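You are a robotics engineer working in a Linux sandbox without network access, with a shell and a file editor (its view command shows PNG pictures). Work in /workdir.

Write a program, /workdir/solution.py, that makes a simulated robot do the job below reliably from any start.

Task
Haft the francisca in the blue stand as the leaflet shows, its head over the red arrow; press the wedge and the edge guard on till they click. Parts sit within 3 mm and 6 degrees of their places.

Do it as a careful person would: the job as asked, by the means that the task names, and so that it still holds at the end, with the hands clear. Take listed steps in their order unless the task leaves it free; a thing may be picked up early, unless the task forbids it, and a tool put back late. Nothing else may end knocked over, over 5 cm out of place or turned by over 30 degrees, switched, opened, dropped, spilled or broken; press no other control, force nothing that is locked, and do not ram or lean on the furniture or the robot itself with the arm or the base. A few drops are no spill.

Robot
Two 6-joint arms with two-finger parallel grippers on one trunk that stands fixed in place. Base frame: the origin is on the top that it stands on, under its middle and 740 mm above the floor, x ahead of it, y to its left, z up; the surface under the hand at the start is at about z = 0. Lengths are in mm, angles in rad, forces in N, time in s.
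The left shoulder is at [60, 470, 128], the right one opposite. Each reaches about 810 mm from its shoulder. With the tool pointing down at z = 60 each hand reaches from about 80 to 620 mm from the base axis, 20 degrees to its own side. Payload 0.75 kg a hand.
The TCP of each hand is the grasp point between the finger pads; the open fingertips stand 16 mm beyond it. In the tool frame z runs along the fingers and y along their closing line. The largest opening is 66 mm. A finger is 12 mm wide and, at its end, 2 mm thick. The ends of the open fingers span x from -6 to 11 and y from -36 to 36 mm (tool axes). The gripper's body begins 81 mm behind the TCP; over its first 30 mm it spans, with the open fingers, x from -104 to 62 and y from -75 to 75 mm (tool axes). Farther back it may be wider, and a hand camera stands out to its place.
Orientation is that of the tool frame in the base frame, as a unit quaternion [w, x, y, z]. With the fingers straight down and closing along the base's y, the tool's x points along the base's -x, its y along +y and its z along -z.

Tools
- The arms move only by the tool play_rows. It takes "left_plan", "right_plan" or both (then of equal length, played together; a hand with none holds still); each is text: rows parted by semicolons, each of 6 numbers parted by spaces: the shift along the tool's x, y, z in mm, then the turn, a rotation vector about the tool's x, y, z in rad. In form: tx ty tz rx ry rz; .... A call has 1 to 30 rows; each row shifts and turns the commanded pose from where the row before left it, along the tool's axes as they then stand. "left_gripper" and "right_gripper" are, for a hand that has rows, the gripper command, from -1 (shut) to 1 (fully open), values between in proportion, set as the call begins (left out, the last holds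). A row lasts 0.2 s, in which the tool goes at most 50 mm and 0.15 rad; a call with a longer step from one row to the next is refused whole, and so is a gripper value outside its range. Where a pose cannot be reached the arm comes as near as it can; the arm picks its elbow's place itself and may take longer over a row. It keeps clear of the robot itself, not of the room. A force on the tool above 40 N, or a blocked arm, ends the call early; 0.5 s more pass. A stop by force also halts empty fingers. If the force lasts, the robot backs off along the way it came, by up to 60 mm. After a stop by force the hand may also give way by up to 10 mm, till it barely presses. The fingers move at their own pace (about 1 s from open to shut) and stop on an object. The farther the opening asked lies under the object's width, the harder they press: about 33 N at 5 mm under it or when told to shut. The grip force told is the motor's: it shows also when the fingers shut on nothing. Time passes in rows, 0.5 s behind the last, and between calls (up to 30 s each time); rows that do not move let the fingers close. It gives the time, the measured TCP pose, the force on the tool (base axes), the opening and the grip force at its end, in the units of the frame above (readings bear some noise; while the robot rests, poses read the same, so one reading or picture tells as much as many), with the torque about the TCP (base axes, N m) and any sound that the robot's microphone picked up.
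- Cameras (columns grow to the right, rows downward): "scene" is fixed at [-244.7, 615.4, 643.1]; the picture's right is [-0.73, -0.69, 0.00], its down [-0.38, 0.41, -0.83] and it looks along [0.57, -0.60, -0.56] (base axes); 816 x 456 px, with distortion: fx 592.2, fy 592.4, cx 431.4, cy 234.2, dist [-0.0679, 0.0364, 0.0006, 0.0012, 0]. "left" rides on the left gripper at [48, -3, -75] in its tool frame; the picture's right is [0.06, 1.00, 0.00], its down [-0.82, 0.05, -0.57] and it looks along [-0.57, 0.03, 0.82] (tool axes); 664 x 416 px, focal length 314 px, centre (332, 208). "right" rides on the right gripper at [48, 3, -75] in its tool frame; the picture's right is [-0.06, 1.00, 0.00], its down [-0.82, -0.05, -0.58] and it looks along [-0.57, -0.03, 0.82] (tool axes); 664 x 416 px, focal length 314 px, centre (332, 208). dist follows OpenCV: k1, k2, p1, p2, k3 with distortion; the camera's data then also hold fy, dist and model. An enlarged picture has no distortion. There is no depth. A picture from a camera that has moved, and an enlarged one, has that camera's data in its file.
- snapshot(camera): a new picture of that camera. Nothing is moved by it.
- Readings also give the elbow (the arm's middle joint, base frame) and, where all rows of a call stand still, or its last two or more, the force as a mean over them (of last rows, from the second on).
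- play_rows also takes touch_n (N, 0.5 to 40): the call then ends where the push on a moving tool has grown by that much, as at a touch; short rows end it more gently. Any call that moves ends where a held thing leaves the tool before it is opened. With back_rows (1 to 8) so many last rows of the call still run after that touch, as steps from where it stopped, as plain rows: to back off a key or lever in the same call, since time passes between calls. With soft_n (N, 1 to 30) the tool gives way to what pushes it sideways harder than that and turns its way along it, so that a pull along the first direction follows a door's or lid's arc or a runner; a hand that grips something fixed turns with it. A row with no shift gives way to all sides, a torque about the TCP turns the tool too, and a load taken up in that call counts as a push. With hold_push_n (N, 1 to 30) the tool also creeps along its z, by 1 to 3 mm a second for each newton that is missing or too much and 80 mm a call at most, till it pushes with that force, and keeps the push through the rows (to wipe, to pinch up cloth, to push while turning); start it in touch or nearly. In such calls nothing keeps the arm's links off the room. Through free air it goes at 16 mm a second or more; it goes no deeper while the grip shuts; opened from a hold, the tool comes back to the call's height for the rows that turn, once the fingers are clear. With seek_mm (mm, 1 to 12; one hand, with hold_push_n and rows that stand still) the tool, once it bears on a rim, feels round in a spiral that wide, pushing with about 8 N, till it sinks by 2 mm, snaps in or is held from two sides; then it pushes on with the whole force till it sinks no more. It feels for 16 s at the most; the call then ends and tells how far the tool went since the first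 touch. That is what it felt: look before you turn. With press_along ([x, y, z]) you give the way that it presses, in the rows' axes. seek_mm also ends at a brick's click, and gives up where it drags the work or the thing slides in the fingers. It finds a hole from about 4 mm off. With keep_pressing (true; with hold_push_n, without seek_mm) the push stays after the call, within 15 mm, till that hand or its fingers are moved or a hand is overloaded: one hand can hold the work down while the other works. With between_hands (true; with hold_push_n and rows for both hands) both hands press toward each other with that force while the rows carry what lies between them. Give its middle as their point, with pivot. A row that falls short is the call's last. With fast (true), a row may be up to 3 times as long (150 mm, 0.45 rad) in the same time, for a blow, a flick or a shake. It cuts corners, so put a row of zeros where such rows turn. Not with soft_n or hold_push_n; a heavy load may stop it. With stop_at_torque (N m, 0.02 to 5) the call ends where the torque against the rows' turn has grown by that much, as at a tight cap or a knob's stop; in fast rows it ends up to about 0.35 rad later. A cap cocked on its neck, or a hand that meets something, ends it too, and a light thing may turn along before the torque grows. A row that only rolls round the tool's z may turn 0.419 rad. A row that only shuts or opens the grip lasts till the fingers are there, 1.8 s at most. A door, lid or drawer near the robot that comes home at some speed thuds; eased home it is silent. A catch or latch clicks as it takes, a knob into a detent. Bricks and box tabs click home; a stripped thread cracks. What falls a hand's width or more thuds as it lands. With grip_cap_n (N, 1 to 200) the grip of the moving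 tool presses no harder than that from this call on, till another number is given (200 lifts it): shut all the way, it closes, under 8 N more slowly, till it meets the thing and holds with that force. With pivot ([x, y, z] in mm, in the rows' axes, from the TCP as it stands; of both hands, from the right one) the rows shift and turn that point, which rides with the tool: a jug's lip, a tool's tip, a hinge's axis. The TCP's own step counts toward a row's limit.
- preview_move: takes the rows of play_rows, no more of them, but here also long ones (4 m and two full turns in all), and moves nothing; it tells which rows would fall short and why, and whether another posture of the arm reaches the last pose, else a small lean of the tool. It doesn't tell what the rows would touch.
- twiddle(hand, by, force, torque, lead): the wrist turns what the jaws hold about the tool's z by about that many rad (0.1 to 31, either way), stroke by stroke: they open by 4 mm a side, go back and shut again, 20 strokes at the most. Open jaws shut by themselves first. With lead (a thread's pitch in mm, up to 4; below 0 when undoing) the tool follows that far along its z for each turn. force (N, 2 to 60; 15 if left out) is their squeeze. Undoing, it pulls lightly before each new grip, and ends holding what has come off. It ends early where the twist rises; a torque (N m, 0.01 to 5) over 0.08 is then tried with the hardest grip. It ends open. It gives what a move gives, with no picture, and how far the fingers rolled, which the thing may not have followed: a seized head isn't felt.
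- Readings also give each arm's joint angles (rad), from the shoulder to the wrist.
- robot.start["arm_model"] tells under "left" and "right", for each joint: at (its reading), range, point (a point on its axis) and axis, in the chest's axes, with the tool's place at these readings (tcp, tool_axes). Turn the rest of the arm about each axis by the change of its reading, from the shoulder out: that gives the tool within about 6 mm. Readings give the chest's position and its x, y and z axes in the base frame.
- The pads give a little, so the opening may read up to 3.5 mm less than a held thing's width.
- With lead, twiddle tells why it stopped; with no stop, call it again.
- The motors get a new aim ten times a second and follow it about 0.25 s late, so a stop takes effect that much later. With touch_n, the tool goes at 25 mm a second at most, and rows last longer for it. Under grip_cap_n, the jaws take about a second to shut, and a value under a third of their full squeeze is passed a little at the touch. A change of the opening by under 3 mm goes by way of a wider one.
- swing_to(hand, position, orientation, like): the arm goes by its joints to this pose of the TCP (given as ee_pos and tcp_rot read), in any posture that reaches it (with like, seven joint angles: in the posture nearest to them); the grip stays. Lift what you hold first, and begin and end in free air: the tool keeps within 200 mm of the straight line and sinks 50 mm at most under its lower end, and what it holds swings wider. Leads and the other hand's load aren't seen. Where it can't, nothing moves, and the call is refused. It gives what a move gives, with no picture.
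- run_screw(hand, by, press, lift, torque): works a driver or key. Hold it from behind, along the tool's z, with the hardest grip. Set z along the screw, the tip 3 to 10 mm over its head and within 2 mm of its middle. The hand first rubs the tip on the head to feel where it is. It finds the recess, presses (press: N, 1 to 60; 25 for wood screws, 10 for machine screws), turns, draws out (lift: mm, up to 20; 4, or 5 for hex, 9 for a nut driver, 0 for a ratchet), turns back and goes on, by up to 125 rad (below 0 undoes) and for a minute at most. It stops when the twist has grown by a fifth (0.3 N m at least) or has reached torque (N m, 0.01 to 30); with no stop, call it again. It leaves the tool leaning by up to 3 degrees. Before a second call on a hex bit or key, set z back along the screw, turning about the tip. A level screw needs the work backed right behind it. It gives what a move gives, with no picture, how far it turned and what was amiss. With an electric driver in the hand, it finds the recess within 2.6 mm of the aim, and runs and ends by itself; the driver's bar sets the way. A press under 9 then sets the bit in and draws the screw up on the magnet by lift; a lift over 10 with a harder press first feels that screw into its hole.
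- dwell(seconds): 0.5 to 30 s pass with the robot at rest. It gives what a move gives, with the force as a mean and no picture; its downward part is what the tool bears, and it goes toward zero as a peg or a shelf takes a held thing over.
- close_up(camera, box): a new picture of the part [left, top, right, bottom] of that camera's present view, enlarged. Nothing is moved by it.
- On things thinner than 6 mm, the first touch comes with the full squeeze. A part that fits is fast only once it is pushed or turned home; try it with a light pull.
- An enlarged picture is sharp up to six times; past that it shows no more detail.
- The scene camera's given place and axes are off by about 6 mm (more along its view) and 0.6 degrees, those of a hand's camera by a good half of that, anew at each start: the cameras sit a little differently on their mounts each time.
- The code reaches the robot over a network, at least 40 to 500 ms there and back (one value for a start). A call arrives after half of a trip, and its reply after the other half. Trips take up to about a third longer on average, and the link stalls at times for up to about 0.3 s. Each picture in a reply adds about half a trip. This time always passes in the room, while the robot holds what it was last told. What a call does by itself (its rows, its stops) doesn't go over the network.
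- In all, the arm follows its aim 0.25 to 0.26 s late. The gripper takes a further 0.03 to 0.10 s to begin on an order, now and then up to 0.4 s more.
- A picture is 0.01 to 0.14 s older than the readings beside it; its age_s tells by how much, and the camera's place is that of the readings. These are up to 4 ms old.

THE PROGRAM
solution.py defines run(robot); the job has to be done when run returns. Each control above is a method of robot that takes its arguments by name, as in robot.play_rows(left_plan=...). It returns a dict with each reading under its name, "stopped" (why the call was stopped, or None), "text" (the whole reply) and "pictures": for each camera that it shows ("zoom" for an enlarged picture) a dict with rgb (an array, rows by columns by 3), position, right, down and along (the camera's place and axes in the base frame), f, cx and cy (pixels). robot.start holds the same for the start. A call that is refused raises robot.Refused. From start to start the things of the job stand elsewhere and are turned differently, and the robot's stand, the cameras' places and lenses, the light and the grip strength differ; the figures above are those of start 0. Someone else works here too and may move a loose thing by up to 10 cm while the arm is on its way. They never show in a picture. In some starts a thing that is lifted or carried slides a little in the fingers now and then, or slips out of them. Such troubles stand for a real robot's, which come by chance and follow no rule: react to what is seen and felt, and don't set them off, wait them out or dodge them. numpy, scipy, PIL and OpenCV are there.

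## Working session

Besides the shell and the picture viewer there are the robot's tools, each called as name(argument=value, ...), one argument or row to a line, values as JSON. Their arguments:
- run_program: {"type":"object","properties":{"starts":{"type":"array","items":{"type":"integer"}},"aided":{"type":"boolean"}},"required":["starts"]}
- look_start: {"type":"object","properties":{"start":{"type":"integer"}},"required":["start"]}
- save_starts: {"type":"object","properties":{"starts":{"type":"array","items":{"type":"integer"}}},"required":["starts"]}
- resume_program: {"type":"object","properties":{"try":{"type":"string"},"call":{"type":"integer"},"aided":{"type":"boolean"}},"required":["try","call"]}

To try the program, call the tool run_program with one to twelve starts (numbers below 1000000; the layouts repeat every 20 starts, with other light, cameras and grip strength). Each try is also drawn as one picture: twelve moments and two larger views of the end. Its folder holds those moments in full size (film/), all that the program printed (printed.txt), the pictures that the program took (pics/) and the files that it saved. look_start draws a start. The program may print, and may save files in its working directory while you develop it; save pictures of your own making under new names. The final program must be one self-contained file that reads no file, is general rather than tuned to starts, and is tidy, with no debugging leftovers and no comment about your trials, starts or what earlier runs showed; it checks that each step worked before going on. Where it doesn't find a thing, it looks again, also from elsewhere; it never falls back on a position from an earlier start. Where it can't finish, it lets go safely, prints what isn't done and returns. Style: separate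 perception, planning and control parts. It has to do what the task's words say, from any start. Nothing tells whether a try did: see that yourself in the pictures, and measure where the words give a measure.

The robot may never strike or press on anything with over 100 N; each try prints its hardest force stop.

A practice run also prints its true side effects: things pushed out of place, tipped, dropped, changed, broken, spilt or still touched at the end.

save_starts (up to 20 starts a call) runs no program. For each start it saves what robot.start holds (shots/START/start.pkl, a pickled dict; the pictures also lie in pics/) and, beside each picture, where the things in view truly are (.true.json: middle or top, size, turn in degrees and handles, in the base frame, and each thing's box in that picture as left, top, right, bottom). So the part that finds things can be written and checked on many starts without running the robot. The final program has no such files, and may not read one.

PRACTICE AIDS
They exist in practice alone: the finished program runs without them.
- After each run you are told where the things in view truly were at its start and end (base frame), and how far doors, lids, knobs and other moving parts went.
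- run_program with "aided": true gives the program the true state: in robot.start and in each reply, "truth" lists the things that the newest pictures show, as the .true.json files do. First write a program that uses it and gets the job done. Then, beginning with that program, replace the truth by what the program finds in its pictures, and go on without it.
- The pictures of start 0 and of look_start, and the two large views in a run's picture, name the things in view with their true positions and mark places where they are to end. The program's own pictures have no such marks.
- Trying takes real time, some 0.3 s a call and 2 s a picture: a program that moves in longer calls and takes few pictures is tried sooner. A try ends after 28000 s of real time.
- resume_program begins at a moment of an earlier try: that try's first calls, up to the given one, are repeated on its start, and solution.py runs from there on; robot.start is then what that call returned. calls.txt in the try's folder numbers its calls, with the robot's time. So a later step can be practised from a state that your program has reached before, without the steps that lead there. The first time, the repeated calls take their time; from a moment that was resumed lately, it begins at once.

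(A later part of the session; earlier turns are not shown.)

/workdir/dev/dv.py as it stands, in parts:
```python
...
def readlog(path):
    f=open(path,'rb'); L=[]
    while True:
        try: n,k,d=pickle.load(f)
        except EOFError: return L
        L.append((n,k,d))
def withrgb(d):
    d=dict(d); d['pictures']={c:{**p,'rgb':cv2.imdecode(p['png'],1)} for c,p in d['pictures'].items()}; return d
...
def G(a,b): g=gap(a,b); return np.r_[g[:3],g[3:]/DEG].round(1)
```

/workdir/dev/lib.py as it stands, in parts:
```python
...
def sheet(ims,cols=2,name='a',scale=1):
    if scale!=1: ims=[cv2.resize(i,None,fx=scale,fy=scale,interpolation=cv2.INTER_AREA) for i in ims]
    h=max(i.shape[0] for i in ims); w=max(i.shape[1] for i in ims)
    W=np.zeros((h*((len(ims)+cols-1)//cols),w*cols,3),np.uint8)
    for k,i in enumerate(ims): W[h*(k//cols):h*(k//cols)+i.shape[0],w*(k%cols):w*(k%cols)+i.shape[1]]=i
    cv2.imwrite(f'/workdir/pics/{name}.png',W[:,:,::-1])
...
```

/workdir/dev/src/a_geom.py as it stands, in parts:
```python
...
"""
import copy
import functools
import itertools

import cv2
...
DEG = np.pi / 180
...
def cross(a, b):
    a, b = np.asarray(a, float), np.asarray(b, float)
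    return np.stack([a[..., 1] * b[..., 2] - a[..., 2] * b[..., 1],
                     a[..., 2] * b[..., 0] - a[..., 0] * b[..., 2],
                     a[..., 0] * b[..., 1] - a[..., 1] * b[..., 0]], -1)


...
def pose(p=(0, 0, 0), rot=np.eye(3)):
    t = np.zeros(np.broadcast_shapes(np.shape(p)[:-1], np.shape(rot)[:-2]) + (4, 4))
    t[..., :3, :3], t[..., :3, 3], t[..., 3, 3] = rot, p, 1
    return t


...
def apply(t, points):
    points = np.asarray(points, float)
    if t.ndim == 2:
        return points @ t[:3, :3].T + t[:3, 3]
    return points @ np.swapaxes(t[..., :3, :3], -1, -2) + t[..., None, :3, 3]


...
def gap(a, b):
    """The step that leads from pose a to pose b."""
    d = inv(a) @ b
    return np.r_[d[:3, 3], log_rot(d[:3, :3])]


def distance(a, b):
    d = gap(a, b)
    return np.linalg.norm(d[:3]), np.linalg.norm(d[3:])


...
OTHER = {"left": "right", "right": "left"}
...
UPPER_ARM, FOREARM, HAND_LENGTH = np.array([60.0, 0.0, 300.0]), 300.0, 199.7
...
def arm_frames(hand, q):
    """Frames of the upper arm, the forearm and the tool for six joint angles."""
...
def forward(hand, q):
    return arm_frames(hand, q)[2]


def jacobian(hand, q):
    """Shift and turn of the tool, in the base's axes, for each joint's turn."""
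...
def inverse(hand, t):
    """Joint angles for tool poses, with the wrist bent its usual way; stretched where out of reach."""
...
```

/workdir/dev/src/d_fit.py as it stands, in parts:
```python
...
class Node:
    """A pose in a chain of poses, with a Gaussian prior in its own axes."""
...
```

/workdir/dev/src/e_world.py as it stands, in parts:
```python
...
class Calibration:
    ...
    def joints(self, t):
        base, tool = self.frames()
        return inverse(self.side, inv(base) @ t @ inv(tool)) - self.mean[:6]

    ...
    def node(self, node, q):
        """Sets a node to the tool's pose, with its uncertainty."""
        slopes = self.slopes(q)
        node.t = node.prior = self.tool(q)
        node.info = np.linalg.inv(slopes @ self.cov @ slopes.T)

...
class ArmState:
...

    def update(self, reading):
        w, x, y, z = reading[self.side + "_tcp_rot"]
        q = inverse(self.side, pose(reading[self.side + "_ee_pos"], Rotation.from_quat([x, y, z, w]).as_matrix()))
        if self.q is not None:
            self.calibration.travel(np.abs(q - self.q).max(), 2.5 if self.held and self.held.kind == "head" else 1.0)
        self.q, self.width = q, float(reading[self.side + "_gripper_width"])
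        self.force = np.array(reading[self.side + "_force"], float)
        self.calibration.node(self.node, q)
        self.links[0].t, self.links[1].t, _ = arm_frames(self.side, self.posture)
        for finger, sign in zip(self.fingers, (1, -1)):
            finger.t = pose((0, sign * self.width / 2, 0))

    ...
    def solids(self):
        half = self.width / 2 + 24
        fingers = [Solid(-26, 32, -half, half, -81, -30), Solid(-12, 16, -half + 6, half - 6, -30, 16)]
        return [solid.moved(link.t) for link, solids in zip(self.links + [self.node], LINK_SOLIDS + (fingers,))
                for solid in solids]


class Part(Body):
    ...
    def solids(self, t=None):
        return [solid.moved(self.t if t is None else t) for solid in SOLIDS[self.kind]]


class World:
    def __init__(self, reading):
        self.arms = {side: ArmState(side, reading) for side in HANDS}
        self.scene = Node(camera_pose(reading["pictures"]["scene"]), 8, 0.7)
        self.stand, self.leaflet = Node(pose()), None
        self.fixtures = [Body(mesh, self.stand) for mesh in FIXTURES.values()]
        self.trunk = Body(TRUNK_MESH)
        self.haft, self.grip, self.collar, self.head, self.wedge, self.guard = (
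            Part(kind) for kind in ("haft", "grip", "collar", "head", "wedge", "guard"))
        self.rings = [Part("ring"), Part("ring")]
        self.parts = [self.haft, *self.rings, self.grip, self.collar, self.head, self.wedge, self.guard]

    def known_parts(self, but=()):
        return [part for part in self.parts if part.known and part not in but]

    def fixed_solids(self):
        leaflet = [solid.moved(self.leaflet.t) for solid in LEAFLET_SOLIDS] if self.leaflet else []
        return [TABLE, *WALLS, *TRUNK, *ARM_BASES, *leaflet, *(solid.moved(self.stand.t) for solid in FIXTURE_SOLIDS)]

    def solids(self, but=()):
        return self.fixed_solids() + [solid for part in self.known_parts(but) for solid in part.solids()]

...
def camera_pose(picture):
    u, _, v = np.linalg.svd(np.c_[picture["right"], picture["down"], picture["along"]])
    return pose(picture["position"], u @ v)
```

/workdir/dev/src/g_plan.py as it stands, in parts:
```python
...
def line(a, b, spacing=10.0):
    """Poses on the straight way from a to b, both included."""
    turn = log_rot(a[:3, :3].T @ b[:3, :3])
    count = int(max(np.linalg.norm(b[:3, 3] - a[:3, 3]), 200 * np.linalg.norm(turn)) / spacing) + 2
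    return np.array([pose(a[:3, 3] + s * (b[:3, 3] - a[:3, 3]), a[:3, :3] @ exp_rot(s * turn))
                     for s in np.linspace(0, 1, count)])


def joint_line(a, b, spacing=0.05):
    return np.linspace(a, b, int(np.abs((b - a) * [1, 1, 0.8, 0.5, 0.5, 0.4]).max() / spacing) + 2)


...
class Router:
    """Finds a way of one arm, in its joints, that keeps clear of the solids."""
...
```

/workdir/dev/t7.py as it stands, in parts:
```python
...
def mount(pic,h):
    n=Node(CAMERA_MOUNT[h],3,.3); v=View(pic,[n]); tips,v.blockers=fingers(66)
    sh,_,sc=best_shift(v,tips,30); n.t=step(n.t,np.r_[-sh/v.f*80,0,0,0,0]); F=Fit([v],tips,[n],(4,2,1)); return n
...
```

View /workdir/pics/a.png

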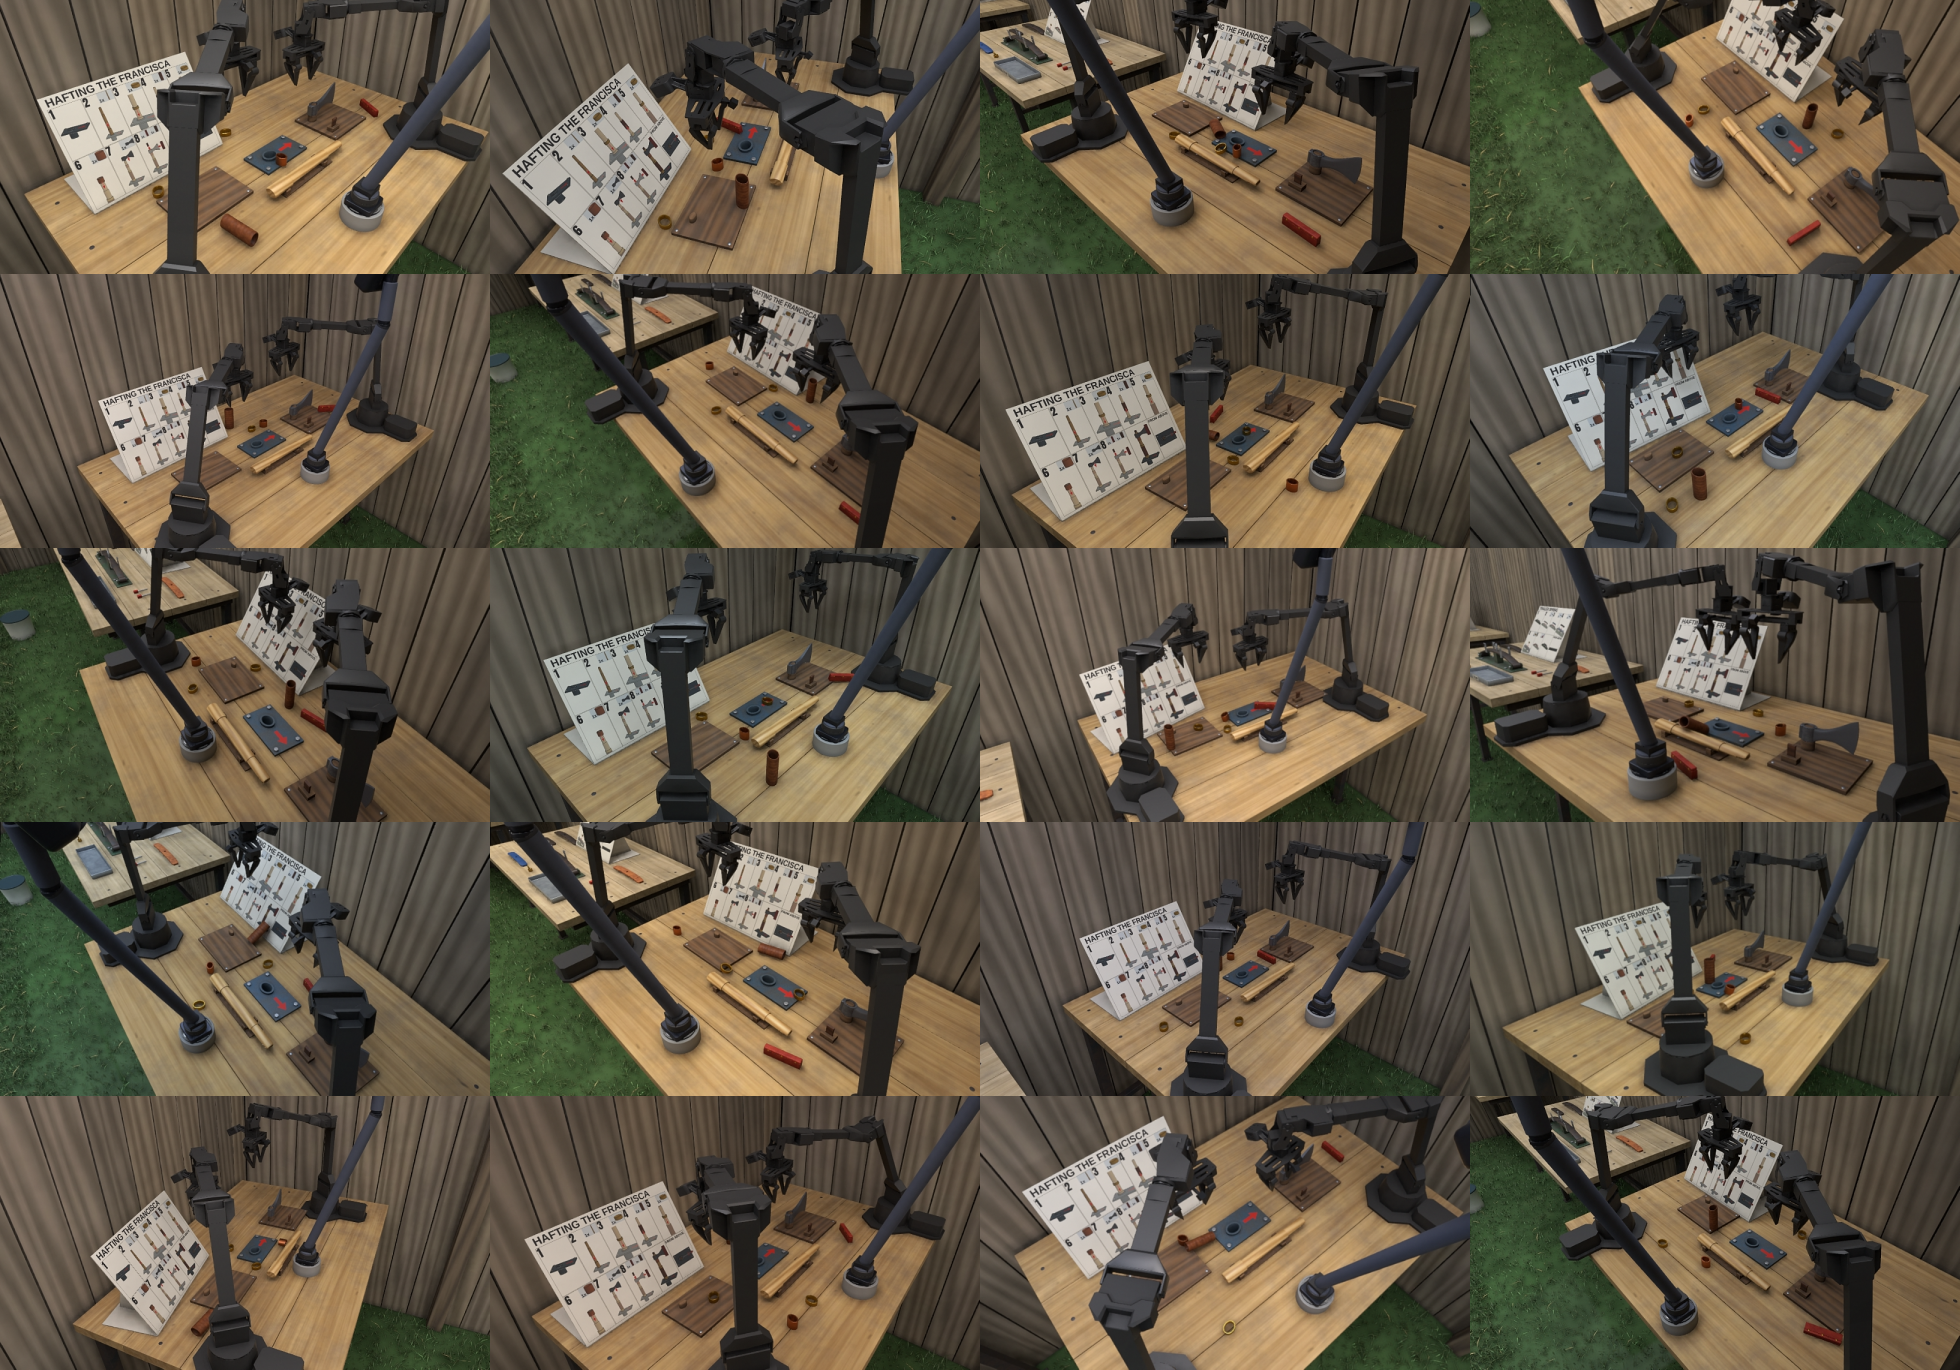

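```bash
cd /workdir/dev; for f in e6 e7 e10 e11 e15 e18 t14; do echo "#### $f"; cat $f.py; done
```

```text
#### e6
from xp import *
def main(robot):
    x=XP(robot); w=x.w; x.calibrate(); x.save('s0.pkl')
    p=w.haft; H=w.stand.t@pose((0,0,-34),rot_z(-np.pi/2)); S=w.solids([p]); c=plan_carry('haft',p.t,S,Placing([shifted(H,62*Z),H],S))
    x.pick(p,c); a=x.a[c.side]; st=a.state; sock=w.stand.t[:3,3]+[0,0,20]
    x.observer(c,sock,[sock,sock+30*Z])
    tool=lambda t: t@inv(p.node.t)
    a.travel(tool(shifted(c.way[0],25*Z))); a.slide(tool(c.way[0]),speed=15)
    for i in range(2):
        x.measure(p,c.side,w.fixtures,[],[sock,sock+50*Z],'haft',i==0); a.settle(tool(c.way[0])); print(G(c.way[0],p.t))
    x.save('s1.pkl')
    for z in range(20,-70,-8):
        T=shifted(c.way[0],(z-28)*Z); stop=a.slide(tool(T),free=False,speed=10); print(z,G(T,p.t),st.force,stop)
        if p.t[2,3]-z>9: break
    x.truth(); a.slide(tool(p.t),free=False); x.save('s2.pkl'); a.grip(c.width+12); x.truth(); st.held=None; p.put(p.t,[w.stand],3,3)
    a.slide(st.t@pose(-60*Z)); x.truth(); x.save('s3.pkl')
#### e7
from xp import *
def slip_on(x,p,z,off=(0,0,0)):
    w=x.w; H=w.haft.t; S=w.solids([p]); lo=-p.mesh.low[2]
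    c=plan_carry(p.kind,p.t,S,Placing([H@pose((0,0,322+lo)),H@pose((0,0,z))],S)); sym=inv(H@pose((0,0,z)))@c.way[-1]; print(p.kind,c.side,c.cost)
    x.pick(p,c); a=x.a[c.side]; st=a.state; tip=apply(H,(0,0,312)); sh=apply(H,(0,0,235))
    x.observer(c,(tip+sh)/2,[tip,sh]); at=lambda z,off=np.zeros(3): w.haft.t@pose(np.array([0,0,z])+off)@sym; tool=lambda t: t@inv(p.node.t)
    rel=lambda: G(at(0),p.t)
    a.travel(tool(at(345+lo))); a.slide(tool(at(322+lo)),speed=15); a.settle(tool(at(322+lo)))
    w.haft.node.expect(w.haft.node.t,1,.5); x.measure(p,c.side,[w.haft]+w.fixtures,[w.haft.node],[tip,tip+20*Z],p.kind); print(' hover',rel(),'haft',G(w.stand.t@pose((0,0,-44),rot_z(-np.pi/2)),w.haft.t)); a.settle(tool(at(322+lo)))
    stop=a.slide(tool(at(243+lo)),speed=12,free=False); print(' down',rel(),st.force,stop)
    if z<235:
        w.haft.node.expect(w.haft.node.t,.5,.3); x.measure(p,c.side,[w.haft]+w.fixtures,[w.haft.node],[sh,sh+20*Z],p.kind,False); print(' shoulder',rel())
        a.settle(tool(at(243+lo,off))); print(' set',rel())
        for zz in (235,230,225,220): stop=a.slide(tool(at(zz+lo,off)),speed=8,free=False); print(' ',zz,rel(),st.force,stop)
    x.save('s_%s_a.pkl'%p.kind)
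    stop=a.slide(tool(at(z+10)),speed=12,free=False,touch_n=15); print(' near',rel(),st.force,stop)
    stop=a.slide(tool(at(z-6)),speed=8,free=False); print(' seat',rel(),st.force,stop)
    a.slide(st.t,free=False); a.grip(c.width+10); st.held=None; p.put(at(z),w.haft.chain); a.slide(st.t@pose(-60*Z)); x.truth(); x.save('s_%s_b.pkl'%p.kind)
def main(robot):
    x=XP(robot,'/workdir/runs/009_start17/s3.pkl'); w=x.w
    w.haft.put(w.stand.t@pose((0,0,-44),rot_z(-np.pi/2)),[w.stand],1,1)
    slip_on(x,w.rings[1],75,np.array([0,2.5,0]))
    slip_on(x,w.grip,127)
#### e10
from xp import *
def main(robot):
    x=XP(robot,'/workdir/runs/013_start17/s_held.pkl'); w=x.w; p=w.head
    H=w.haft.t; S=w.solids([p]); z=263.5; lo=0
    c=plan_carry(p.kind,p.t,S,Placing([H@pose((0,0,322)),H@pose((0,0,263.5))],S))
    a=x.a['right']; st=a.state; T=st.t.copy(); p.put(p.t,[st.node],2,4); st.held=p
    stop=a.slide(shifted(T,60*Z),free=False,speed=5,touch_n=25); print((st.t[:3,3]-T[:3,3]).round(1),G(T,st.t)[3:],st.force,st.width,stop)
    v=x.e.view(c.side); t0=p.t; f=Fit([v],[p],[p.node],(5,3,1.5)); print(' held',round(f.support(p),2),G(t0,p.t),st.width); x.show('held',[v],[p])
    tip=apply(H,(0,0,312)); sh=apply(H,(0,0,235))
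    x.park('left'); x.observer(c,tip,[tip,sh]); at=lambda z,off=np.zeros(3): w.haft.t@pose(np.array([0,0,z])+off); tool=lambda t: t@inv(p.node.t)
    rel=lambda: G(at(0),p.t)
    a.travel(tool(at(345+lo))); a.slide(tool(at(322+lo)),speed=15); a.settle(tool(at(322+lo)))
    for i in range(2):
        w.haft.node.expect(w.haft.node.t,1,.5); x.measure(p,c.side,[w.haft]+w.fixtures,[w.haft.node],[tip,tip+50*Z],p.kind,i==0); print(' hover',rel(),'haft',G(w.stand.t@pose((0,0,-44),rot_z(-np.pi/2)),w.haft.t)); a.settle(tool(at(322+lo)))
    x.save('s_head_a.pkl')
    for zz in (310,300,290,280,270,262,257): stop=a.slide(tool(at(zz)),speed=5,free=False); print(' ',zz,rel(),st.force,stop)
    x.truth(); a.slide(st.t,free=False); a.grip(30); x.truth(); st.held=None; p.put(at(z),w.haft.chain); a.slide(st.t@pose(-60*Z)); x.save('s_head_b.pkl')
    v=x.e.zoom('left',[tip,tip-50*Z],25); x.show('done',[v,x.e.view('right')],[p,w.haft,w.collar])
#### e11
from xp import *
def extra(r): return [l for l in r['text'].split('\n') if not l.startswith(('left','right','chest','clock'))]
def main(robot):
    x=XP(robot,'/workdir/runs/014_start17/s_head_b.pkl'); w=x.w; p=w.wedge
    tip=apply(w.haft.t,(0,0,312))
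    V=[x.e.zoom('left',[tip,tip-50*Z],25),x.e.view('right'),x.e.view('left')]
    w.haft.node.expect(w.haft.node.t,1,1); w.head.node.expect(w.head.node.t,1,3)
    f=Fit(V,[w.haft,w.head,w.collar]+w.fixtures,[w.haft.node,w.head.node,w.arms['left'].node,w.arms['right'].node],(5,3,1.5,1),w.known_parts()); x.e.learn(f)
    print('haft',G(w.stand.t@pose((0,0,-44),rot_z(-np.pi/2)),w.haft.t),'head',G(w.haft.t,w.head.t)); x.show('st',V,[w.haft,w.head,w.collar])
    H=w.haft.t; S=w.solids([p])
    c=plan_carry(p.kind,p.t,S,Placing([H@pose((0,0,324)),H@pose((0,0,292))],S)); sym=inv(H@pose((0,0,292)))@c.way[-1]; print(c.side,c.grasp)
    x.pick(p,c); a=x.a[c.side]; st=a.state
    x.observer(c,tip,[tip,tip+30*Z]); at=lambda z,off=np.zeros(3): w.haft.t@pose(np.array([0,0,z])+off)@sym; tool=lambda t: t@inv(p.node.t)
    rel=lambda: G(at(0),p.t)
    a.travel(tool(at(365))); a.slide(tool(at(345)),speed=15); a.slide(tool(at(332)),speed=15)
    for z in (324,317):
        w.haft.node.expect(w.haft.node.t,.5,.3); x.measure(p,c.side,[w.haft,w.head]+w.fixtures,[w.haft.node],[tip,tip+50*Z],p.kind,z==324); print(' hover',rel()); a.slide(tool(at(z)),speed=8); print(rel())
    x.save('s_wedge_a.pkl')
    for zz in (305,295,288,282,276,270,264,258): 
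        stop=a.slide(tool(at(zz)),speed=5,free=False); print(' ',zz,rel(),st.force,stop,extra(x.r.last))
        v=x.e.zoom(OTHER[c.side],[tip,tip+30*Z],25); x.show('in',[v],[p]); print([(t['centre'],t['yaw'],t['tilt']) for t in x.r.last['truth'] if 'wedge' in t['name']])
        if stop: break
    x.save('s_wedge_b.pkl')
#### e15
from xp import *
from e11 import extra
def main(robot):
    x=XP(robot,'/workdir/runs/015_start17/s_wedge_a.pkl'); w=x.w; p=w.wedge
    a=x.a['right']; st=a.state; sym=pose() if (inv(w.haft.t)@p.t)[0,0]>0 else HALF_TURNS[1]
    at=lambda z: w.haft.t@pose((0,0,z))@sym; tool=lambda t: t@inv(p.node.t); rel=lambda: G(at(0),p.t)
    for zz in (305,295,290): a.slide(tool(at(zz)),speed=5,free=False)
    for zz in (287,285,283,281,278,274):
        a.slide(tool(at(zz)),speed=5,free=False); print(zz,rel(),st.force,extra(x.r.last),end=' ')
        a.note(x.r.dwell(seconds=2)); print(rel()[2],extra(x.r.last))
    for zz in (285,295,302,310,320):
        a.slide(tool(at(zz)),speed=5,free=False); print(zz,rel(),st.force,extra(x.r.last),end=' ')
        a.note(x.r.dwell(seconds=2)); print(rel()[2],extra(x.r.last))
    x.truth('left')
#### e18
from xp import *
from e11 import extra
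K=np.array([60,220,200,25,25,15.])
def gt(r): 
    T={t['name'].split()[-1]:t for t in r['truth']}; return [(T[k]['centre'],T[k]['tilt']) for k in ('head','guard') if k in T]
def main(robot):
    x=XP(robot,'/workdir/runs/021_start17/s_guard_a.pkl'); w=x.w; p=w.guard; p.mesh=MESHES['guard']
    a=x.a['right']; st=a.state; o='left'; x.a[o].grip(66)
    seat=lambda d,off=np.zeros(3): w.head.t@pose(np.array([116+d,0,39])+off,rot_y(np.pi/2))
    sym=pose() if (inv(seat(0))@p.t)[0,0]>0 else HALF_TURNS[1]
    edge=apply(w.head.t,(121,0,39)); ends=apply(w.head.t,[(116,0,-2),(116,0,80)])
    at=lambda d: seat(d)@sym; tool=lambda t: t@inv(p.node.t); rel=lambda: G(seat(0),p.t@inv(sym))
    a.slide(tool(at(45)),speed=15); a.slide(tool(at(38)),speed=15)
    for d in (31,25):
        w.haft.node.expect(w.haft.node.t,.5,.3); w.head.node.expect(w.head.node.t,.5,1.5)
        x.measure(p,'right',[w.head,w.haft]+w.fixtures,[w.haft.node,w.head.node],np.vstack([ends,apply(p.t,p.mesh.v)]),p.kind,d==31); print(' hover',rel(),P(p.t),P(w.head.t@pose((49.2,0,39))),gt(x.r.last)); a.slide(tool(at(d)),speed=8); print(rel())
    x.save('s_guard_a.pkl')
    for d in (15,8,2,-3,-8,-13,-18): 
        stop=a.slide(tool(at(d)),speed=5,free=False); print(' ',d,rel(),st.force,stop,extra(x.r.last),end='')
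        v=x.e.zoom(o,ends,25); x.show('in',[v],[p]); print(gt(x.r.last))
        if stop: break
    for d in (-5,3,10,18):
        stop=a.slide(tool(at(d)),speed=5,free=False); print(' ',d,rel(),st.force,stop,extra(x.r.last),end='')
        v=x.e.zoom(o,ends,25); x.show('out',[v],[p]); print(gt(x.r.last))
    x.save('s_guard_b.pkl')
#### t14
from dv import *
for s in (17,19,7,14,10):
    st=pickle.load(open(f'../shots/{s}/start.pkl','rb')); w=World(st); from_truth(w,truth(s))
    H=w.stand.t@pose((0,0,-34),rot_z(-np.pi/2))
    def show(n,c,p,t0):
        if c is None: print(s,n,None,round(time.time()-t0,2)); return
        a,b=p.t@c.grasp,c.way[-1]@c.grasp; hp=lambda t:(round(np.arctan2(t[1,2],t[0,2])/DEG),round(-np.arcsin(t[2,2])/DEG),round(t[2,0],1))
        print(s,n,c.side,round(c.cost,1),'w',round(c.width),round(c.opening),'pick',hp(a),'place',hp(b),c.grasp[:3,3],round(time.time()-t0,2))
    t0=time.time(); S=w.solids([w.haft]); show('haft',plan_carry('haft',w.haft.t,S,Placing([shifted(H,62*Z),H],S)),w.haft,t0)
    w.haft.put(H)
    for p,z in ((w.rings[0],75),(w.grip,127),(w.rings[1],179),(w.collar,249.5),(w.head,263.5)):
        t0=time.time(); S=w.solids([p]); show(p.kind,plan_carry(p.kind,p.t,S,Placing([H@pose((0,0,324-p.mesh.low[2])),H@pose((0,0,z))],S)),p,t0); p.put(H@pose((0,0,z)))
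    p=w.wedge; t0=time.time(); S=w.solids([p]); show(p.kind,plan_carry(p.kind,p.t,S,Placing([H@pose((0,0,324)),H@pose((0,0,292))],S)),p,t0)
    p=w.guard; t0=time.time(); S=w.solids([p]); show(p.kind,plan_carry(p.kind,p.t,S,Placing([w.head.t@pose((x,0,39),rot_y(np.pi/2)) for x in (150,116)],S)),p,t0)
print({k:len(grasps(k)[0]) for k in MESHES})
```

```bash
cd /workdir/dev; ls ../runs/008_start19/pics | head -30; python - <<'E'
from lib import *
fs=sorted(glob.glob('/workdir/runs/008_start19/pics/*_left.png'))[1:4]+sorted(glob.glob('/workdir/runs/008_start19/pics/*_right.png'))[1:4]
sheet([cv2.imread(f)[:,:,::-1] for f in fs],3,'a',0.9)
E
```

```text
000_left.json
000_left.png
000_right.json
000_right.png
000_scene.json
000_scene.pngTraceback (most recent call last):
  File "<stdin>", line 3, in <module>
  File "/workdir/dev/lib.py", line 23, in sheet
    h=max(i.shape[0] for i in ims); w=max(i.shape[1] for i in ims)
ValueError: max() iterable argument is empty
```

View /workdir/pics/a.png

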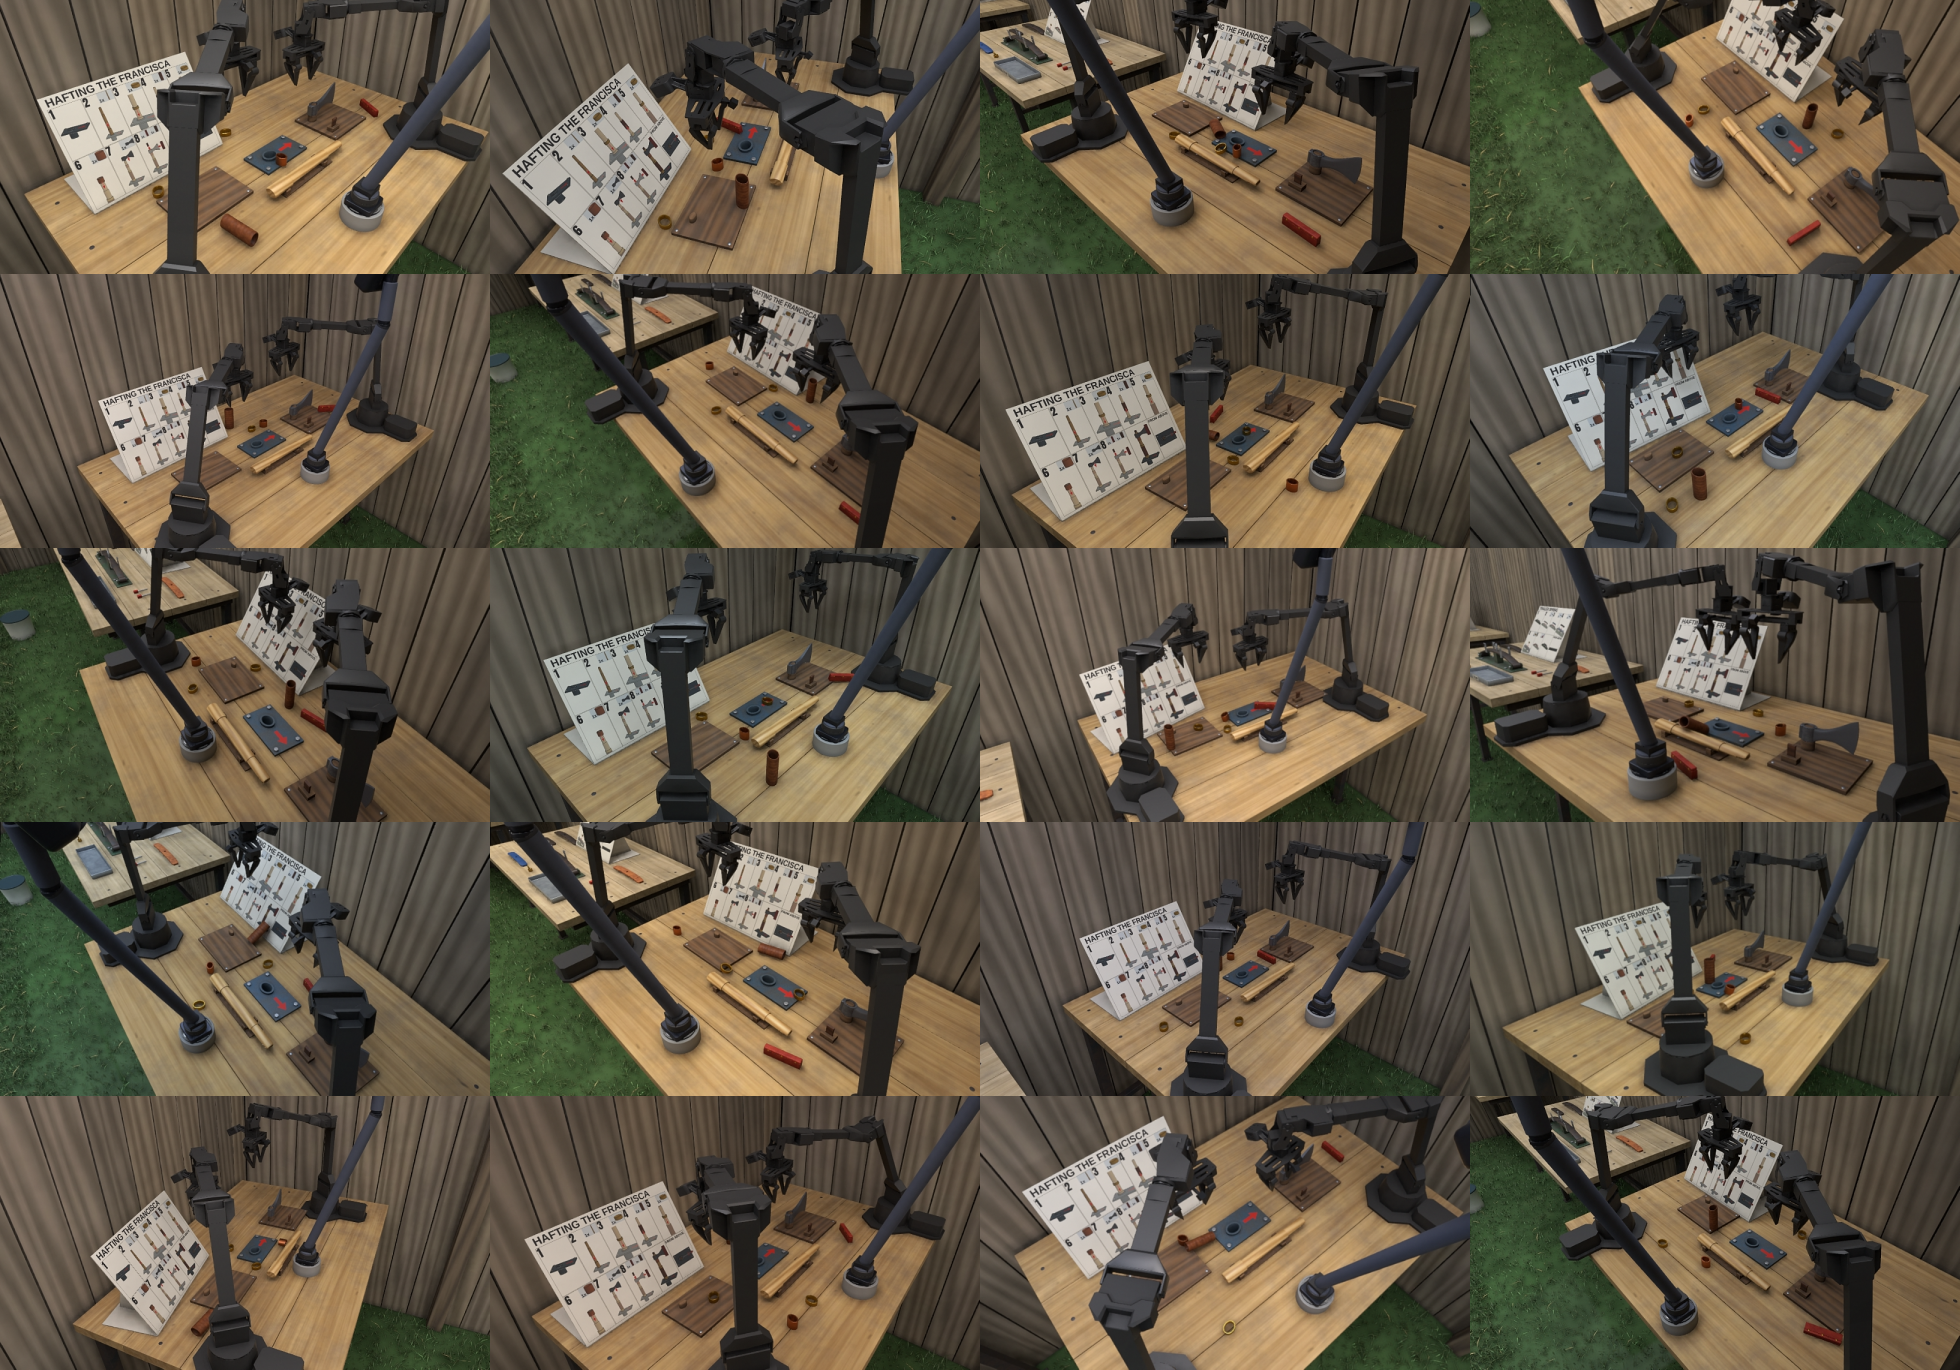

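```bash
cd /workdir/dev; ls ../runs/009_start17/pics | head -12; python - <<'E'
from dv import *
L=readlog('../runs/009_start17/log.pkl')
ims=[p['rgb'] for n,k,d in L if n=='snapshot' for c,p in withrgb(d)['pictures'].items()][:6]
print([ (n,list(d['pictures'])) for n,k,d in L[:8]])
sheet(ims,3,'a',0.8)
E
```

```text
000_left.json
000_left.png
000_right.json
000_right.png
000_scene.json
000_scene.png
007_left.json
007_left.png
010_left.json
010_left.png
012_left.json
012_left.png
[('start', ['scene', 'right', 'left']), ('swing_to', []), ('play_rows', []), ('swing_to', []), ('play_rows', []), ('play_rows', []), ('snapshot', ['left']), ('play_rows', [])]
```

View /workdir/pics/a.png

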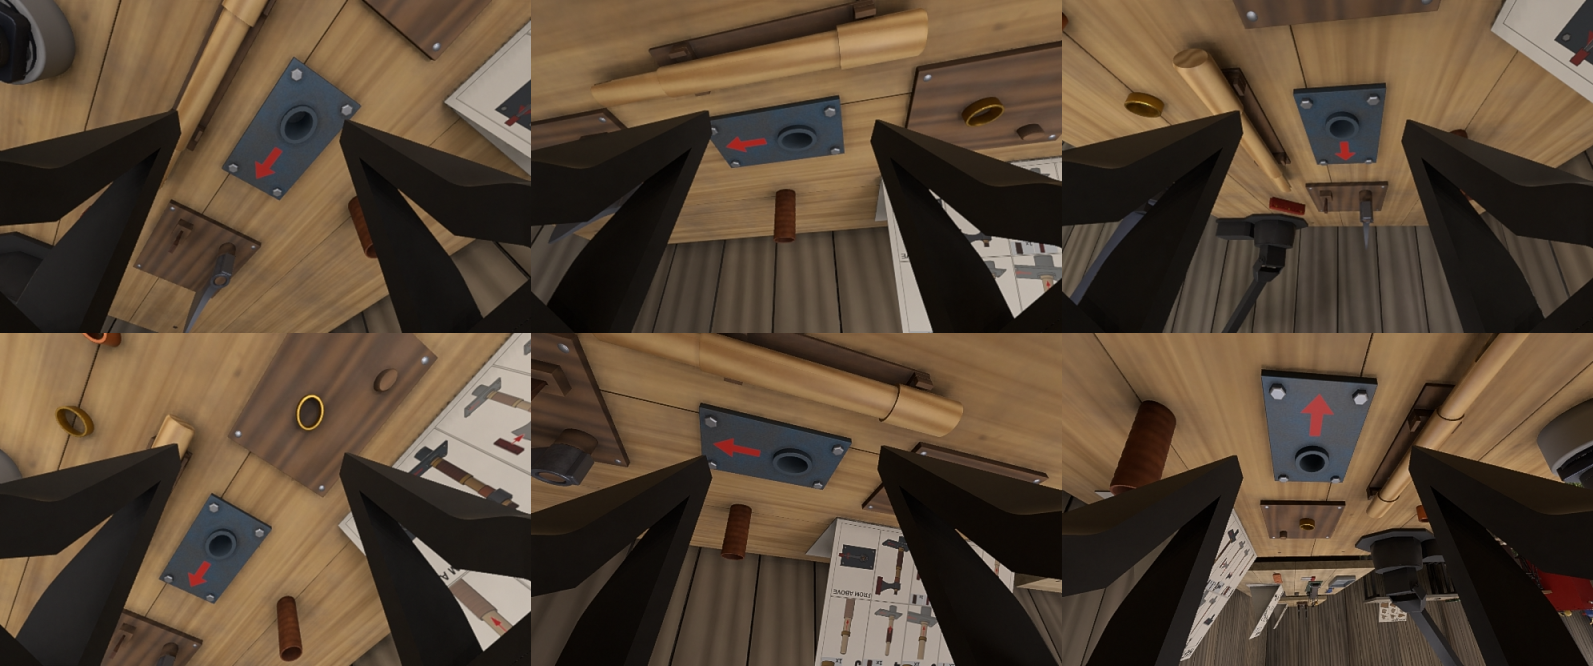

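```bash
cd /workdir/dev; cat > src/k_control.py <<'E'


# ======================================================================================
# Control
# ======================================================================================

class Trouble(Exception):
    """A step did not work."""


class Joints:
    """How far each soft joint's aim has to lie from the angle that is wanted of it."""

    SAG = np.array([0, 0.62, 0.6, 0.8, 0.36, 0]) * DEG / 300
    LOAD = np.array([0, 0.51, 0.5, 1.6, 1.3, 0]) * DEG / 300
    FRICTION = np.array([0.3, 0.12, 0.17, 0.12, 0.12, 0.31]) * DEG
    WEIGHT = {"head": 1.0, "haft": 0.25}

    def __init__(self, state):
        self.state, self.bias, self.drag, self.lead = state, np.zeros(6), np.zeros(6), np.zeros(6)

    def aim(self, q, lead):
        """The aim for angles q, with lead (-1 to 1) the way in which each joint is to overcome its friction."""
        side, held = self.state.side, self.state.held
        _, fore, tool = arm_frames(side, q)
        slopes = jacobian(side, q)
        elbow, wrist = (slopes[2] + cross(slopes[3:].T, point - tool[:3, 3])[:, 2]
                        for point in (fore[:3, 3], tool[:3, 3] - HAND_LENGTH * tool[:3, 2]))
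        lever = np.r_[0, 0.6 * wrist[1:3] + 0.4 * slopes[2, 1:3] + [0.35 * elbow[1], 0], slopes[2, 3:]]
        sag = self.SAG * lever + self.LOAD * slopes[2] * (self.WEIGHT.get(held.kind, 0) if held else 0)
        return q + sag + self.bias + lead * np.maximum(self.FRICTION + 0.5 * np.abs(sag) + self.drag, 0)

    def aims(self, path):
        keep = np.exp(-np.abs(path[-1] - self.state.q).max() / 0.5)
        self.bias, self.drag, at, aims = self.bias * keep, self.drag * keep, self.state.q, []
        for q in path:
            moves = (np.abs(q - at) > 0.08 * DEG) | ((q - at) * self.lead > 0)
            self.lead, at = np.where(moves, np.sign(q - at), 0), np.where(moves, q, at)
            aims.append(self.aim(at, self.lead))
        return aims

    def learn(self, wanted):
        short = np.abs(self.lead) * np.clip(wanted - self.state.q, -DEG, DEG)
        self.bias += 0.5 * short
        self.drag += 0.3 * short * self.lead


class Arm:
    """Drives one arm so that its tool truly gets where it is sent."""

    def __init__(self, robot, world, side):
        self.robot, self.world, self.side, self.state = robot, world, side, world.arms[side]
        self.joints, self.sounds = Joints(self.state), []
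        self.aim, self.aim_known = self.joints.aim(self.state.q, 0), False

    def note(self, reply):
        self.world.update(reply)
        self.sounds += re.findall(r"snap|pop|thud", " ".join(re.findall(r"heard:.*", reply["text"])))
        return reply

    def anchor(self):
        """Tells the robot the commanded pose outright, which a stop leaves known only roughly."""
        if not self.aim_known:
            t, q = forward(self.side, self.aim), self.aim
            x, y, z, w = Rotation.from_matrix(t[:3, :3]).as_quat()
            with contextlib.suppress(self.robot.Refused):
                self.note(self.robot.swing_to(hand=self.side, position=t[:3, 3].tolist(), orientation=[w, x, y, z],
                                              like=[*q[:2].tolist(), 0.0, *q[2:].tolist()]))
                self.aim_known = True

    def play(self, aims, speed=40.0, **options):
        """Sends joint aims as rows of at most this length. Returns why the arm stopped, or None."""
        dense = np.vstack([joint_line(a, b, 0.01)[1:] for a, b in zip([self.aim, *aims], aims)])
        tools = forward(self.side, np.vstack([self.aim, dense]))
        shifts = np.linalg.norm(np.diff(tools[:, :3, 3], axis=0), axis=1)
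        turns = Rotation.from_matrix(np.swapaxes(tools[:-1, :3, :3], 1, 2) @ tools[1:, :3, :3]).magnitude()
        way = np.cumsum(np.maximum(shifts / speed, turns / min(0.11, speed / 250)))
        marks = np.unique(np.r_[np.searchsorted(way, np.arange(1, way[-1])), len(way) - 1])
        for first in range(0, len(marks), 30):
            q = np.vstack([self.aim, dense[marks[first:first + 30]]])
            t = forward(self.side, q)
            rows = ";".join(" ".join("%.5f" % v for v in gap(a, b)) for a, b in zip(t, t[1:]))
            reply = self.note(self.robot.play_rows(**{self.side + "_plan": rows}, **options))
            self.aim = q[-1]
            if reply["stopped"]:
                self.aim, self.aim_known = self.joints.aim(self.state.q, 0), False
                return reply["stopped"]
        return None

    def follow(self, tools, free=True, **options):
        """Takes the tool through true poses. In free air the joints' ways are learnt from where it ends."""
        path = self.state.calibration.joints(np.asarray(tools))
        stopped = self.play(self.joints.aims(path), **options)
        if free and not stopped:
            self.joints.learn(path[-1])
        return stopped

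    def slide(self, t, **options):
        """Moves the tool straight to t."""
        return self.follow(line(self.state.t, t)[1:], **options)

    def go(self, t, speed=15.0):
        """Moves the tool straight to t through what should be free air."""
        stopped = self.slide(t, speed=speed)
        if stopped:
            raise Trouble("the %s arm was stopped: %s" % (self.side, stopped))

    def settle(self, t, mm=1.0, tries=3):
        """Corrects the tool's pose till it is this near to t."""
        for _ in range(tries):
            shift, turn = distance(self.state.t, t)
            if shift > mm or turn > mm * DEG:
                self.go(t, 8.0)

    def relax(self):
        """Leaves the arm where it is, pressing on nothing."""
        self.joints.lead = np.zeros(6)
        self.play([self.joints.aim(self.state.q, 0)], speed=8.0)

    def grip(self, opening):
        command = float(np.clip(2 * opening / OPEN - 1, -1, 1))
        self.note(self.robot.play_rows(**{self.side + "_plan": "0 0 0 0 0 0", self.side + "_gripper": command}))

    def wait(self, seconds):
        self.note(self.robot.dwell(seconds=seconds))

    def obstacles(self):
        return self.world.solids(but=[self.state.held]) + self.world.arms[OTHER[self.side]].solids()

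    def route(self, t):
        state, held = self.state, self.state.held
        load = apply(held.node.t, PART_POINTS[held.kind]) if held else None
        return Router(self.side, state.width, self.obstacles(), load).route(state.posture, inverse(self.side, t))

    def travel(self, *goals):
        """Takes the tool to the first of the goals to which there is a clear way."""
        q = next((q for q in map(self.route, goals) if q is not None), None)
        if q is None:
            raise Trouble("the %s arm finds no clear way" % self.side)
        self.anchor()
        stopped = self.follow(forward(self.side, q[1:]), speed=22.0 if self.state.held else 36.0)
        if stopped:
            raise Trouble("the %s arm was stopped: %s" % (self.side, stopped))
E
python - <<'E'
import re
p='/workdir/dev/src/a_geom.py'; s=open(p).read()
s=s.replace("import copy\nimport functools\nimport itertools\n","import contextlib\nimport copy\nimport functools\nimport itertools\nimport re\n"); open(p,'w').write(s)
p='/workdir/dev/src/e_world.py'; s=open(p).read()
s=s.replace("""    def known_parts(self""","""    def update(self, reading):
        for arm in self.arms.values():
            arm.update(reading)

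    def known_parts(self""")
s=s.replace("""        self.stand, self.leaflet = Node(pose()), None
""","""        self.stand, self.leaflet, self.unknown = Node(pose()), None, []
""")
s=s.replace("""        return self.fixed_solids() + [solid for part in self.known_parts(but) for solid in part.solids()]""",
"""        return self.fixed_solids() + self.unknown + [s for part in self.known_parts(but) for s in part.solids()]""")
open(p,'w').write(s)
E
grep -n "heard" -r ../runs/023_start17/printed.txt | head -3; python - <<'E'
from dv import *
L=readlog('../runs/023_start17/log.pkl')
for n,k,d in L:
    if n=='close_up': print(d['text'][:900]); print(d.keys()); break
for n,k,d in L:
    if 'heard' in d['text']: print(d['text'][-200:]); print(d.keys()); break
E
```

```text
12:  -8 [-0.9  1.8 -6.1  0.   0.3  0.1] [-5.3 -9.7 -1.5] None ['heard: snap'][([317.0, 33.0, 258.0], 92), ([316.0, -34.0, 256.0], 92)]
17:  10 [ 2.  -1.5  9.5 -0.1 -0.  -0.4] [6.4 5.9 0.5] None ['heard: pop'][([314.0, 26.0, 257.0], 93), ([313.0, -50.0, 252.0], 92)]
1.77 times; it has an f, cx and cy of its own
dict_keys(['stopped', 'text', '1.77 times; it has an f, cx and cy of its own', 'truth', 'pictures'])
: [101.1, -429.1, 427.1]
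right joints allow a turn about the tool's z of: [1.571, -4.363]
chest position: [-0.0, 0.0, 127.9]
chest axes: [[1.0, 0.0, 0.0], [0.0, 1.0, 0.0], [0.0, 0.0, 1.0]]
heard: snap
dict_keys(['stopped', 'text', 'clock', 'left_ee_pos', 'left_tcp_rot', 'left_force', 'left_moment', 'left_gripper_width', 'left_grasp_force', 'left_joint angles', 'left_elbow', 'right_ee_pos', 'right_tcp_rot', 'right_force', 'right_moment', 'right_gripper_width', 'right_grasp_force', 'right_joint angles', 'right_elbow', "right joints allow a turn about the tool's z of", 'chest position', 'chest axes', 'heard', 'truth', 'pictures'])
```

```bash
cd /workdir/dev; python - <<'E'
from dv import *
L=readlog('../runs/009_start17/log.pkl')
for n,k,d in L:
    if n=='snapshot': print(repr(d['text'][:300])); print(d.keys()); print({a:(b if a!='png' else 0) for a,b in list(d['pictures'].values())[0].items()}); break
import collections
C=collections.Counter()
for f in glob.glob('../runs/*/log.pkl'):
    for n,k,d in readlog(f):
        if d.get('heard'): C[repr(d['heard'])]+=1
        if d.get('stopped'): C[d['stopped'][:150]]+=1
for k,v in C.items(): print(v,k)
E
```

```text
'taken'
dict_keys(['stopped', 'text', 'taken', 'truth', 'pictures'])
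{'position': array([229.1, 161.3, 309.1]), 'right': array([0.84, 0.54, 0.01]), 'down': array([ 0.47, -0.73,  0.5 ]), 'along': array([ 0.28, -0.42, -0.86]), 'f': 314.0, 'cx': 332.0, 'cy': 208.0, 'age_s': 0.028, 'png': 0}Traceback (most recent call last):
  File "<stdin>", line 8, in <module>
  File "/workdir/dev/dv.py", line 28, in readlog
    try: n,k,d=pickle.load(f)
         ^^^^^
ValueError: too many values to unpack (expected 3)
```

```bash
cd /workdir/dev; python - <<'E'
from dv import *
import collections
C=collections.Counter()
for f in glob.glob('../runs/0[12]*/log.pkl'):
    for n,k,d in readlog(f):
        if d.get('heard'): C[repr(d['heard'])]+=1
        if d.get('stopped'): C[d['stopped'][:250]]+=1
for k,v in C.items(): print(v,k)
L=readlog('../runs/009_start17/log.pkl'); last=None
from types import SimpleNamespace
w=World(withrgb(L[0][2])); 
for n,k,d in L:
    if 'left_ee_pos' in d: w.update(d)
    if n=='snapshot' and k['camera']!='scene':
        h=k['camera']; a=w.arms[h]; print(h,G(forward(h,a.q)@a.mount.t,camera_pose(d['pictures'][h])),end='; ')
E
```

```text
3 'snap'
3 'pop'
1 stopped in row 5 (right hand): the force on the tool passed its limit at 40 N (the readings are from after the stop); the commanded pose is now the measured one
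left [-1.5  0.4  0.5 -0.1 -0.2  0.2]; left [-0.3  0.7 -0.1 -0.1  0.1 -0. ]; left [-2.6  1.1  0.4  0.  -0.   0. ]; left [-1.9  0.3  0.1  0.1  0.1  0.1]; right [ 0.4 -0.   0.5 -0.  -0.1  0.1]; right [ 1.2 -0.4 -0.4  0.  -0.2 -0. ]; right [ 0.6 -0.6 -1.   0.1 -0.2  0. ]; left [-2.1  0.5  0.1  0.1 -0.  -0. ]; left [-2.1  1.1  0.3  0.2 -0.1  0.1]; left [-0.8  1.7 -0.6 -0.  -0.2  0. ]; right [ 1.  -0.3 -0.   0.1 -0.2 -0.1]; left [-0.7  2.   0.1 -0.1 -0.1  0. ]; 
```

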